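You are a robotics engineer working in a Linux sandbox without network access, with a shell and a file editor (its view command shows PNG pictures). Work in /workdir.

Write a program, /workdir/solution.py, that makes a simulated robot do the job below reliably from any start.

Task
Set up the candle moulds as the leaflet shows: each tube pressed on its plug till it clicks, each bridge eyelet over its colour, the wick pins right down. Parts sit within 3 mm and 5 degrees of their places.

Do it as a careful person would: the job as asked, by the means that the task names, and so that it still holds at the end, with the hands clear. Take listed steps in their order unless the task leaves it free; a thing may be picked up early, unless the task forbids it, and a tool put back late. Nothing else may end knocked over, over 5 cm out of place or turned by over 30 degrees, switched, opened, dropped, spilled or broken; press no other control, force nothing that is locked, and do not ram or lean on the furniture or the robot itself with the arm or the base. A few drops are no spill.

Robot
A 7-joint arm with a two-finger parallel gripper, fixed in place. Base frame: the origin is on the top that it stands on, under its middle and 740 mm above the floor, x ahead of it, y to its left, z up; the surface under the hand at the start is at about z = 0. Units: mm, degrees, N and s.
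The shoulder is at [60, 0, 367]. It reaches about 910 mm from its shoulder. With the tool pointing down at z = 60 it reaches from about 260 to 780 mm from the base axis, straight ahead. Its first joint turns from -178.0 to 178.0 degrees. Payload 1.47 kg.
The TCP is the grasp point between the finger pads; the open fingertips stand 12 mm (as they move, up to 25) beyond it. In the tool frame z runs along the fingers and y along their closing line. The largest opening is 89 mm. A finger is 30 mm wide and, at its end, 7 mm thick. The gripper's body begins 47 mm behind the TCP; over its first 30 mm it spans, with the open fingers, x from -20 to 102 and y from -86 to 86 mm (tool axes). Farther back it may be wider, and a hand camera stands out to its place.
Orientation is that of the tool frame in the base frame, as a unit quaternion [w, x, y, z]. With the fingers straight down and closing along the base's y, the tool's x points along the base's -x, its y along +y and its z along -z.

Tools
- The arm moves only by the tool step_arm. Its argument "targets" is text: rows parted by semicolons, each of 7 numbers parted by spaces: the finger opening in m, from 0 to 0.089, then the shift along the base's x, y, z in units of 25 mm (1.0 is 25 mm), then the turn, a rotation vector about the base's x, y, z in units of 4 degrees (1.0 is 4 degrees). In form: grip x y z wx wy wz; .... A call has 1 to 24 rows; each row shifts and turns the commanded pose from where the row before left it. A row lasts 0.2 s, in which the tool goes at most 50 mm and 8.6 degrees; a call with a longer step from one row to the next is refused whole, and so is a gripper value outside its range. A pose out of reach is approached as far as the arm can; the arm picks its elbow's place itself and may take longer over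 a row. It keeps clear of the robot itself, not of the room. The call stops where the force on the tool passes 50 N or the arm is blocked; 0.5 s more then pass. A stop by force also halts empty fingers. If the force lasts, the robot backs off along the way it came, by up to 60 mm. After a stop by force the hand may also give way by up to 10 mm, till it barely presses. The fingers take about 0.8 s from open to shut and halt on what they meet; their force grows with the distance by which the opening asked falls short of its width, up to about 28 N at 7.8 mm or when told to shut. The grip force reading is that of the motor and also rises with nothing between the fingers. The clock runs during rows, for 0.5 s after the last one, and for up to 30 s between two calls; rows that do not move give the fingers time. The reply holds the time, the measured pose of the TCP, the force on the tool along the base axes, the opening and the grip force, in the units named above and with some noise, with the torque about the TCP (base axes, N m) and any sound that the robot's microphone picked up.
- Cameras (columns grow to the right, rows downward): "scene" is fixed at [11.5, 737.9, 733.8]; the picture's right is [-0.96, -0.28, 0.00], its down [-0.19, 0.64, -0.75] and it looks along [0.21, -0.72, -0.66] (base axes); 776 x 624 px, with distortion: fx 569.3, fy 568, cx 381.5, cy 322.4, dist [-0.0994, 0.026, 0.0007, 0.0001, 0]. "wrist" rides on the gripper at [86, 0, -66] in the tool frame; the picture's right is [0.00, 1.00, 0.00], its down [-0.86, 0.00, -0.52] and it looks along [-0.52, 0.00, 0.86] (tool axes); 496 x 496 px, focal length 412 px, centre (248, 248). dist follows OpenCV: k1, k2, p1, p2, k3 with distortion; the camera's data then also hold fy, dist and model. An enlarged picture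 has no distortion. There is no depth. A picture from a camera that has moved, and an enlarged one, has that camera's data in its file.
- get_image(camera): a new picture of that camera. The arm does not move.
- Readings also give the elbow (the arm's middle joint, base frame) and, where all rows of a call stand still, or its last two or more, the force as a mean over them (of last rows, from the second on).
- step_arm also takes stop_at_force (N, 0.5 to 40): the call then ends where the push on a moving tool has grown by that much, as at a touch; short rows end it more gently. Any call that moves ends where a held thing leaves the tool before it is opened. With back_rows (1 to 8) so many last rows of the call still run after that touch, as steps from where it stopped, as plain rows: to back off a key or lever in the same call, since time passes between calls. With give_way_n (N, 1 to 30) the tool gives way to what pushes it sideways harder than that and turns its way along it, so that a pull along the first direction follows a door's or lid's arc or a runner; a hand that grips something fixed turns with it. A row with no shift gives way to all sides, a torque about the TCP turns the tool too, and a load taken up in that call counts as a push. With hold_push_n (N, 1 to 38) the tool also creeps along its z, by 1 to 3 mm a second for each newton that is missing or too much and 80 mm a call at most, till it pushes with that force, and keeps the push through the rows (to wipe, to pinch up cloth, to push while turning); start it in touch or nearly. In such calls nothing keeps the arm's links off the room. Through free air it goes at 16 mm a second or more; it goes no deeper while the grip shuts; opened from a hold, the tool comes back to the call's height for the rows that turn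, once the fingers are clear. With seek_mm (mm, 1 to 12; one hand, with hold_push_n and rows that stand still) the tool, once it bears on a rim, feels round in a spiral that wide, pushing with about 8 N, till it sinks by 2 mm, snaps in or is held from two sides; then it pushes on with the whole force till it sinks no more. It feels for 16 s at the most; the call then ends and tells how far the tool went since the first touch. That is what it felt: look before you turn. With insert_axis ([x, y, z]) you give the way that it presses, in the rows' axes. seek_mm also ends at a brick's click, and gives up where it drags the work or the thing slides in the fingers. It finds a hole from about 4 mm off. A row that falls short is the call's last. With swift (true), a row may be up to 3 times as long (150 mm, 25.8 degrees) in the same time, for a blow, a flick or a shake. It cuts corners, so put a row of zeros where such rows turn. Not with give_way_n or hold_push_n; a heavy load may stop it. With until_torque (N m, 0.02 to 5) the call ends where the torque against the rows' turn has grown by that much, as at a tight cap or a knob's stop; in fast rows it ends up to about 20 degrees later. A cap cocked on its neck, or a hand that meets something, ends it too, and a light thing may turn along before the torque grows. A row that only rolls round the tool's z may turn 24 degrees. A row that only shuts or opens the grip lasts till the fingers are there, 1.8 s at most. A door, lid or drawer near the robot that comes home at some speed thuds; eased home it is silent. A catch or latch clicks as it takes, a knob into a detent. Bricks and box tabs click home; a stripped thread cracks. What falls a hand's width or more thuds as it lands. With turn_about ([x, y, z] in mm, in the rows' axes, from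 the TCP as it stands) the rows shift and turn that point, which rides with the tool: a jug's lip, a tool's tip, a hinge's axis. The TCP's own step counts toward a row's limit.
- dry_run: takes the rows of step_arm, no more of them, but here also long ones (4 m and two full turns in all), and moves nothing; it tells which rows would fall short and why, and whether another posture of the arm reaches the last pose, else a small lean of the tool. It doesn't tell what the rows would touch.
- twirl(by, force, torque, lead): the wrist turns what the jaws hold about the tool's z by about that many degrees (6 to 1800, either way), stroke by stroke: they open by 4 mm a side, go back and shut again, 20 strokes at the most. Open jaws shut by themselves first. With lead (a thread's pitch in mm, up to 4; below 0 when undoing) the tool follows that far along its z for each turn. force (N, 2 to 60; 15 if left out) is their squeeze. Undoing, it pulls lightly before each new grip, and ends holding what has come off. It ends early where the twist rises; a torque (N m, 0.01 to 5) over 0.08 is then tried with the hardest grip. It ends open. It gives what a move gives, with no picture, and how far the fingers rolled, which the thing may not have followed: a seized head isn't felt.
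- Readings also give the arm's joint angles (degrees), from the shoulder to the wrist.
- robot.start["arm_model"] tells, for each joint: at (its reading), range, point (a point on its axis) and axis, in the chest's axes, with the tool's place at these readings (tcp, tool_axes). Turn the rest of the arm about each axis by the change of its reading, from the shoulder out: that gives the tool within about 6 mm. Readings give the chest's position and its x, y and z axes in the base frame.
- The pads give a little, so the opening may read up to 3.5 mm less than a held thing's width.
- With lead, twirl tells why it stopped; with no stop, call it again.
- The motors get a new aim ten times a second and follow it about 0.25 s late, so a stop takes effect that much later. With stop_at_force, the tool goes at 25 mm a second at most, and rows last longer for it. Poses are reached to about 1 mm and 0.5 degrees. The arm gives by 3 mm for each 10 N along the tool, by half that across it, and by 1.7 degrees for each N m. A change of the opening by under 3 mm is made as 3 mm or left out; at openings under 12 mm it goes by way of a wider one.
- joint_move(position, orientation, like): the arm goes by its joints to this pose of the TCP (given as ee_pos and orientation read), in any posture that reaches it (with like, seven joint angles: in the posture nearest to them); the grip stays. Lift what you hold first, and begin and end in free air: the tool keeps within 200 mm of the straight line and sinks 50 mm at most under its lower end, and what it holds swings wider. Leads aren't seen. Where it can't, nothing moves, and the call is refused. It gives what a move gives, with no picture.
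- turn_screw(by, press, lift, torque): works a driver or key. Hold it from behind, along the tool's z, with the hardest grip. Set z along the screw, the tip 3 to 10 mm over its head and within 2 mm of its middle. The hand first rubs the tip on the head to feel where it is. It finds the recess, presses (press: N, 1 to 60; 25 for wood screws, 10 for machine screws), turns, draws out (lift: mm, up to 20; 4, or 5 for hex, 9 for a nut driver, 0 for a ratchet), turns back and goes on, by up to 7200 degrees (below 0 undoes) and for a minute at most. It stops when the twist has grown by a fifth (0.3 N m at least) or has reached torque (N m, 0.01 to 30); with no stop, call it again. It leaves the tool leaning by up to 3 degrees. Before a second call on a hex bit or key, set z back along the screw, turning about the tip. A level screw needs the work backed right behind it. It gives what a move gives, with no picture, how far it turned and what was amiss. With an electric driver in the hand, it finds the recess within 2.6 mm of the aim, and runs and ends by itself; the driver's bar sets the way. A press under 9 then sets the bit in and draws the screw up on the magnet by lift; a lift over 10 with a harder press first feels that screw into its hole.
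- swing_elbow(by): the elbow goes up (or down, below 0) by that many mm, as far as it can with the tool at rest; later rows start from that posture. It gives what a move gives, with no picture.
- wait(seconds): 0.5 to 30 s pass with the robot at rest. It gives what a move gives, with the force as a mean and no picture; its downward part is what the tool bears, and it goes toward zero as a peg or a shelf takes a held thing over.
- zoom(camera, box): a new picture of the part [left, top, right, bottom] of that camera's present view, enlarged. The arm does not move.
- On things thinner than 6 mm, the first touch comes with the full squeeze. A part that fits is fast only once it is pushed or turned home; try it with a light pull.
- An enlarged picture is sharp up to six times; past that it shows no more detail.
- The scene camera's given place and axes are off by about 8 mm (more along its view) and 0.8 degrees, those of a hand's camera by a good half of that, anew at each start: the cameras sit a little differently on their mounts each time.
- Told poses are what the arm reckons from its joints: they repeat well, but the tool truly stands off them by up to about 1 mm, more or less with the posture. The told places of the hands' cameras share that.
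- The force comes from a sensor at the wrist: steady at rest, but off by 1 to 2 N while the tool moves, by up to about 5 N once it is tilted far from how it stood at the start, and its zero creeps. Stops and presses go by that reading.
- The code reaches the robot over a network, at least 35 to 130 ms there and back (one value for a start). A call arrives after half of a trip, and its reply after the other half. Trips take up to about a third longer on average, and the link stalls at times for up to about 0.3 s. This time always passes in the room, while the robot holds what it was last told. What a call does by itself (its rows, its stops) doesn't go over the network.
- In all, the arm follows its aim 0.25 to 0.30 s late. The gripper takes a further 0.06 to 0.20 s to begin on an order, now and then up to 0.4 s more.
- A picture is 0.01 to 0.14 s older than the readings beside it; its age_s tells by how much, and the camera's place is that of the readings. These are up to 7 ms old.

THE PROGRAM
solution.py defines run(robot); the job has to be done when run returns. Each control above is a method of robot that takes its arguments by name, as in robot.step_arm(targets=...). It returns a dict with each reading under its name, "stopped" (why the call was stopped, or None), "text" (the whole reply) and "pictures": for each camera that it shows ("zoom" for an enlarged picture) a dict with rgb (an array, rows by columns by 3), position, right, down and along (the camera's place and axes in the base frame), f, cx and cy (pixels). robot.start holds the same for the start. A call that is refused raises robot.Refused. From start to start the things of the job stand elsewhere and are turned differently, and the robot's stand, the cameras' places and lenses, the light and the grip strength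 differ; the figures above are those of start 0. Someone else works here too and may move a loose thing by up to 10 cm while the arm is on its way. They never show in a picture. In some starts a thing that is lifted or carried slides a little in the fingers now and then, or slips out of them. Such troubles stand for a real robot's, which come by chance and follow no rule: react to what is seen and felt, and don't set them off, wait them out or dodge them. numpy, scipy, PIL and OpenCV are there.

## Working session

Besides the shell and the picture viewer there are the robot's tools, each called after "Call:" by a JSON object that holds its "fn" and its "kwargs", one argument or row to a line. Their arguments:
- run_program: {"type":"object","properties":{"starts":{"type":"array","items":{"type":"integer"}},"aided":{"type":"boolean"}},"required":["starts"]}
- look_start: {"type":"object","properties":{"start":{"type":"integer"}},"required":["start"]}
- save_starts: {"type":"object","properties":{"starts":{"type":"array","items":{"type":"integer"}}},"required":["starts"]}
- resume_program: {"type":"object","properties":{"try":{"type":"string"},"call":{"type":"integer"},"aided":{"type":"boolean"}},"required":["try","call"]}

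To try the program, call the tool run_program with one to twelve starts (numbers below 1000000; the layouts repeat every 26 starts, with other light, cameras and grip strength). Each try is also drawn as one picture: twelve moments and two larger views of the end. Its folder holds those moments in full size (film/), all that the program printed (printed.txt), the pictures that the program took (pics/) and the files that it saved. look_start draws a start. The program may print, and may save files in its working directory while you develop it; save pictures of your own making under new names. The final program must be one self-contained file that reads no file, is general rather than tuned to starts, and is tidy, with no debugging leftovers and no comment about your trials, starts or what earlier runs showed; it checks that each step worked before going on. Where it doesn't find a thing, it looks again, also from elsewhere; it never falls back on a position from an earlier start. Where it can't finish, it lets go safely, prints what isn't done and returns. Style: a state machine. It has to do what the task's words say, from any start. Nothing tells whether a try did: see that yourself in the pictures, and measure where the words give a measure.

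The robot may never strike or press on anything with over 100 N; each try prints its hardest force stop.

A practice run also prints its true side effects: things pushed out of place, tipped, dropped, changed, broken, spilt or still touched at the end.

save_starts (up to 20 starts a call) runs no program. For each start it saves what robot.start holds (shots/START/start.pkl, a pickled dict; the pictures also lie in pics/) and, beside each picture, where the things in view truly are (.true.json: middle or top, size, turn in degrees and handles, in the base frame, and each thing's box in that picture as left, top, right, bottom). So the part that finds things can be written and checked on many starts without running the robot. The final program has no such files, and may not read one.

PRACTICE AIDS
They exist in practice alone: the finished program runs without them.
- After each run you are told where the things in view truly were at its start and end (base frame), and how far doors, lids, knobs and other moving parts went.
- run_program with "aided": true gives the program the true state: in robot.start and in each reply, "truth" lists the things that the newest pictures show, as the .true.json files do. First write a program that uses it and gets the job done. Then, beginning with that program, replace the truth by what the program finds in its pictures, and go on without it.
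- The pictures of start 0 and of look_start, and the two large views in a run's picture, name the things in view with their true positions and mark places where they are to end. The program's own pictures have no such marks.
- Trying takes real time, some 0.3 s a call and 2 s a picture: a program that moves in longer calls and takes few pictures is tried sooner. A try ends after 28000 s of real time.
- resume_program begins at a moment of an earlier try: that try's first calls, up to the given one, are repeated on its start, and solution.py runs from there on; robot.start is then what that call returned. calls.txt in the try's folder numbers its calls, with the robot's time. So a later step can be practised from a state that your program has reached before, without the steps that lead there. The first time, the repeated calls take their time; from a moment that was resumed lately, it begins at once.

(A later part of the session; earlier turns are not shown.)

Call:
{"fn": "run_program", "kwargs": {
  "starts": [1,2,7,13,14,16,23,25],
  "aided": true
}}

```text
start 1: the program ran to its end; ended at 1456 s after 900 calls; force stops 0; side effects: none; picture: runs/029_start1/film.png
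truly, at the start (base frame, mm): candle mould stand middle [321.0, -258.0, 62.0], turned -91.0 degrees; red mould plug middle [200.0, -8.0, 19.0], turned -147.0 degrees; wick pin middle [225.0, -500.0, 63.0], turned -78.0 degrees; yellow mould plug middle [271.0, -29.0, 19.0], turned 2.0 degrees; wick pin middle [238.0, -558.0, 63.0], turned -78.0 degrees; teal mould plug middle [365.0, -45.0, 19.0], turned -90.0 degrees; wick pin middle [250.0, -617.0, 63.0], turned -78.0 degrees; pin bridge middle [170.0, -572.0, 21.0], turned -78.0 degrees; slim mould tube middle [188.0, 53.0, 24.0], turned -53.0 degrees; middle mould tube middle [282.0, 46.0, 28.0], turned -121.0 degrees; stout mould tube middle [397.0, 40.0, 32.0], turned 179.0 degrees; leaflet middle [531.0, -236.0, 133.0], turned -92.0 degrees; tube board middle [295.0, 0.0, 4.0], turned -90.0 degrees
truly, at the end (base frame, mm): candle mould stand middle [321.0, -258.0, 62.0], turned -91.0 degrees; red mould plug middle [322.0, -189.0, 31.0], turned 152.0 degrees; wick pin middle [323.0, -190.0, 80.0], turned -76.0 degrees; yellow mould plug middle [321.0, -253.0, 31.0], turned 1.0 degrees; wick pin middle [321.0, -253.0, 80.0], turned -91.0 degrees; teal mould plug middle [320.0, -325.0, 31.0], turned -169.0 degrees; wick pin middle [319.0, -325.0, 80.0], turned -91.0 degrees; pin bridge middle [321.0, -259.0, 113.0], turned -91.0 degrees; slim mould tube middle [322.0, -189.0, 69.0], turned -171.0 degrees; middle mould tube middle [321.0, -253.0, 69.0], turned -169.0 degrees; stout mould tube middle [320.0, -325.0, 69.0], turned -17.0 degrees; leaflet middle [531.0, -236.0, 133.0], turned -92.0 degrees; tube board middle [295.0, 0.0, 4.0], turned -90.0 degrees; purple towel middle [261.0, 271.0, 28.0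], its own corners [[201.0, 327.0, 55.0], [168.0, 218.0, 33.0], [318.0, 208.0, 38.0], [352.0, 324.0, 8.0]], 18% lying open; green linen box middle [260.0, 270.0, 35.0], turned -90.0 degrees
The candle moulds are set up.

start 2: the program ran to its end; ended at 1909 s after 1289 calls; force stops 0; side effects: none; picture: runs/029_start2/film.png
truly, at the start (base frame, mm): candle mould stand middle [268.0, 87.0, 62.0], turned -109.0 degrees; red mould plug middle [145.0, 335.0, 19.0], turned -144.0 degrees; wick pin middle [225.0, -151.0, 63.0], turned -90.0 degrees; yellow mould plug middle [224.0, 313.0, 19.0], turned 74.0 degrees; wick pin middle [225.0, -211.0, 63.0], turned -90.0 degrees; teal mould plug middle [313.0, 311.0, 19.0], turned -87.0 degrees; wick pin middle [225.0, -271.0, 63.0], turned -90.0 degrees; slim mould tube middle [159.0, 393.0, 43.0], turned -87.0 degrees; middle mould tube middle [234.0, 397.0, 43.0], turned -87.0 degrees; stout mould tube middle [309.0, 401.0, 43.0], turned -87.0 degrees; leaflet middle [493.0, 142.0, 133.0], turned -90.0 degrees; tube board middle [241.0, 352.0, 4.0], turned -87.0 degrees
truly, at the end (base frame, mm): candle mould stand middle [268.0, 87.0, 62.0], turned -109.0 degrees; red mould plug middle [291.0, 153.0, 31.0], turned 167.0 degrees; wick pin middle [225.0, -151.0, 63.0], turned -90.0 degrees; yellow mould plug middle [270.0, 93.0, 31.0], turned 69.0 degrees; wick pin middle [225.0, -211.0, 63.0], turned -90.0 degrees; teal mould plug middle [247.0, 25.0, 31.0], turned 90.0 degrees; wick pin middle [225.0, -271.0, 63.0], turned -90.0 degrees; pin bridge middle [155.0, -210.0, 21.0], turned -90.0 degrees; slim mould tube middle [291.0, 153.0, 69.0], turned 120.0 degrees; middle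 mould tube middle [270.0, 93.0, 69.0], turned -77.0 degrees; stout mould tube middle [236.0, 13.0, 71.0], turned -165.0 degrees
  s = (x.conj() * x).real
solution.py:521: RuntimeWarning: overflow encountered in cast
  rows = np.asarray(pixels, np.float32).reshape(-1, 2)
Not done: teal tube, bridge, pin for the red mould, pin for the yellow mould, pin for the teal mould.

start 7: the simulator could not run this start; take another

start 13: the simulator could not run this start; take another

start 14: the simulator could not run this start; take another

start 16: the program ran to its end; ended at 1218 s after 747 calls; force stops 0; side effects: none; picture: runs/029_start16/film.png
truly, at the start (base frame, mm): candle mould stand middle [279.0, -88.0, 62.0], turned -136.0 degrees; red mould plug middle [324.0, 146.0, 19.0], turned 54.0 degrees; wick pin middle [88.0, -230.0, 63.0], turned -136.0 degrees; yellow mould plug middle [402.0, 133.0, 19.0], turned -166.0 degrees; wick pin middle [45.0, -272.0, 63.0], turned -136.0 degrees; teal mould plug middle [479.0, 22.0, 19.0], turned -118.0 degrees; wick pin middle [2.0, -313.0, 63.0], turned -136.0 degrees; slim mould tube middle [385.0, 209.0, 24.0], turned -67.0 degrees; middle mould tube middle [520.0, 155.0, 28.0], turned -156.0 degrees; stout mould tube middle [589.0, -16.0, 24.0], turned 89.0 degrees; tube board middle [462.0, 130.0, 4.0], turned -135.0 degrees; leaflet middle [449.0, -235.0, 133.0], turned -138.0 degrees; purple towel middle [624.0, 325.0, 28.0], its own corners [[621.0, 408.0, 55.0], [520.0, 354.0, 33.0], [620.0, 240.0, 38.0], [726.0, 298.0, 8.0]], 18% lying open; green linen box middle [622.0, 325.0, 35.0], turned -135.0 degrees
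truly, at the end (base frame, mm): candle mould stand middle [279.0, -89.0, 62.0], turned -136.0 degrees; red mould plug middle [330.0, -40.0, 31.0], turned -68.0 degrees; wick pin middle [330.0, -40.0, 80.0], turned -137.0 degrees; yellow mould plug middle [284.0, -85.0, 31.0], turned -167.0 degrees; wick pin middle [284.0, -85.0, 80.0], turned -136.0 degrees; teal mould plug middle [232.0, -134.0, 31.0], turned 90.0 degrees; wick pin middle [232.0, -135.0, 80.0], turned -137.0 degrees; pin bridge middle [279.0, -89.0, 113.0], turned -136.0 degrees; slim mould tube middle [330.0, -40.0, 69.0], turned 99.0 degrees; middle mould tube middle [284.0, -85.0, 69.0], turned -81.0 degrees; stout mould tube middle [232.0, -134.0, 69.0], turned 86.0 degrees; leaflet middle [448.0, -235.0, 133.0], turned -138.0 degrees; pin board middle [21.0, -246.0, 27.0], turned -136.0 degrees; tube board middle [462.0, 130.0, 4.0], turned -135.0 degrees
The candle moulds are set up.

start 23: the simulator could not run this start; take another

start 25: the simulator could not run this start; take another
```

```bash
cd /workdir; ls runs | grep 029; python dev/tr.py 029_start1,029_start2,029_start16
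```

```text
029_start1
029_start13
029_start14
029_start16
029_start2
029_start23
029_start25
029_start7
== 029_start1
92 106s reach teal tube TROUBLE the teal tube is not where it should be [0.94 d[-0.5,0.4,0.2] r0.3]
103 141s search teal tube
137 184s take teal tube park open=47.7 lean=47
    ~145 slim mould t [188, 53, 24]->[190, 51, 24] tilt 90 hand 214 (144)
    ~145 middle mould [282, 46, 28]->[280, 43, 28] tilt 90 hand 120 (144)
283 409s take red plug open=51.1 lean=1 TROUBLE the arm did not reach its pose
291 449s search red plug
511 804s reach red tube TROUBLE the red tube is not where it should be [0.00 d[9648.8,26814.0,717.9] r2.0] [0.00 d[9909.4,26431.1,474.5] r2.9]
523 840s search red tube
557 875s take red tube park open=31.9 lean=21
    ~598 slim mould t [480, 54, 16]->[480, 59, 16] tilt 90 hand 79 (597)
877 1451s inspect pin for th [0.91 d[0.3,-0.5,0.0] r0.1] [0.89 d[0.2,0.2,-0.2] r0.2] [0.91 d[0.3,0.8,-0.2] r0.4] [0.89 d[-0.4,0.4,-0.4] r0.3] [0.92 d[-0.4,0.1,-0.7] r0.6] [0.94 d[-0.3,0.0,-0
FINAL  red:1,0 yel:1,0 tea:1,0 sli:1,0 mid:1,0 sto:1,0 pin:1,0 pin:2,-1 pin:1,-1 pin:1,-1
end 1456s real 2678s calls 901
== 029_start2
363 595s reach teal tube [0.59 d[0.6,1.2,3.2] r0.5] [0.32 d[0.7,1.8,8.4] r0.7]
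372 610s reach teal tube TROUBLE the teal tube is not where it should be [0.00 d[-1.3,-2.5,28.5] r2.6] [0.00 d[6.9,-8.8,33.0] r4.2]
    ~372 stout mould  [309, 401, 43]->[310, 395, 44] tilt 2 hand 49 (371)
382 642s search teal tube
452 762s finish_part teal tube TROUBLE the teal tube did not click [0.22 d[1.0,2.6,-1.0] r1.3] [0.95 d[-0.2,2.2,5.1] r10.0]
    ~465 stout mould  [245, 24, 70]->[243, 32, 73] tilt 11 hand 39 (464)
509 863s finish_part teal tube TROUBLE the teal tube is not where it should be [0.20 d[1.3,0.3,0.6] r0.4] [0.30 d[10.9,7.1,-0.8] r1.5] [0.29 d[-0.7,2.5,0.4] r3.8] [0.34 d[-3.0,2.6,-3.8] r10.
    ~522 stout mould  [245, 24, 70]->[236, 13, 71] tilt 18 hand 38 (521)
529 1081s search teal tube
685 1452s search teal tube
966 1853s search teal tube
1255 1904s search pin for th TROUBLE Traceback (most recent call last):
  File "solution.py", line 2154, in g
                ~^^
  File "solution.py", line 1845, in search
                 ~~~~~~~~~~~~~~~~~~^^^^^^
  File "solution.py", line 1833, in hiding_places
                                                          ~~~~~~~~~~~~^^^^^^^^^^^^^^^^^^
  File "solution.py", line 1233, in patches
ValueError: not enough values to unpack (expected 1, got 0)
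FINAL  red:0,0 yel:0,0 tea:1,0 sli:0,0 mid:0,0 sto:16,2/18 pin:318,-92 pin:311,-18/1 pin:248,-18/1 pin:177,-18/1
end 1909s real 3308s calls 1290
== 029_start16
101 136s take red tube park open=31.2 lean=14
722 1213s inspect pin for th [0.80 d[0.5,0.1,-0.0] r0.1] [0.84 d[0.2,0.4,-1.2] r0.2] [0.90 d[0.0,-0.0,-0.6] r0.1] [0.90 d[-0.1,0.8,-0.4] r0.6] [0.89 d[-0.0,-0.3,-1.6] r0.3] [0.88 d[-1.2,-1.0
FINAL  red:1,0 yel:1,0 tea:1,0 sli:1,0 mid:1,0 sto:1,0 pin:0,0 pin:1,-1 pin:1,-1 pin:1,-1
end 1218s real 2355s calls 748
```

```bash
cd /workdir; ls -la runs/029_start7 runs/029_start13 runs/029_start23 2>&1 | head -40; free -g; nproc
```

```text
runs/029_start13:
total 124
drwxr-xr-x  4 agent agent   4096 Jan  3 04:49 .
drwxr-xr-x 70 agent agent   4096 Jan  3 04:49 ..
drwxr-xr-x  2 agent agent   4096 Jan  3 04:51 .link
drwxr-xr-x  2 agent agent   4096 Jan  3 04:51 pics
-rw-r--r--  1 agent agent      0 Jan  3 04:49 printed.txt
-rw-r--r--  1 agent agent 106976 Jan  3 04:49 solution.py

runs/029_start23:
total 124
drwxr-xr-x  4 agent agent   4096 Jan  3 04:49 .
drwxr-xr-x 70 agent agent   4096 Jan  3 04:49 ..
drwxr-xr-x  2 agent agent   4096 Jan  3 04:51 .link
drwxr-xr-x  2 agent agent   4096 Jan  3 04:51 pics
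-rw-r--r--  1 agent agent      0 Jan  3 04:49 printed.txt
-rw-r--r--  1 agent agent 106976 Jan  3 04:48 solution.py

runs/029_start7:
total 124
drwxr-xr-x  4 agent agent   4096 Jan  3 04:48 .
drwxr-xr-x 70 agent agent   4096 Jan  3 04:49 ..
drwxr-xr-x  2 agent agent   4096 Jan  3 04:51 .link
drwxr-xr-x  2 agent agent   4096 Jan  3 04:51 pics
-rw-r--r--  1 agent agent      0 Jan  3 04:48 printed.txt
-rw-r--r--  1 agent agent 106976 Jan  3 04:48 solution.py
               total        used        free      shared  buff/cache   available
Mem:               3           0           3           0           0           3
Swap:              0           0           0
2
```

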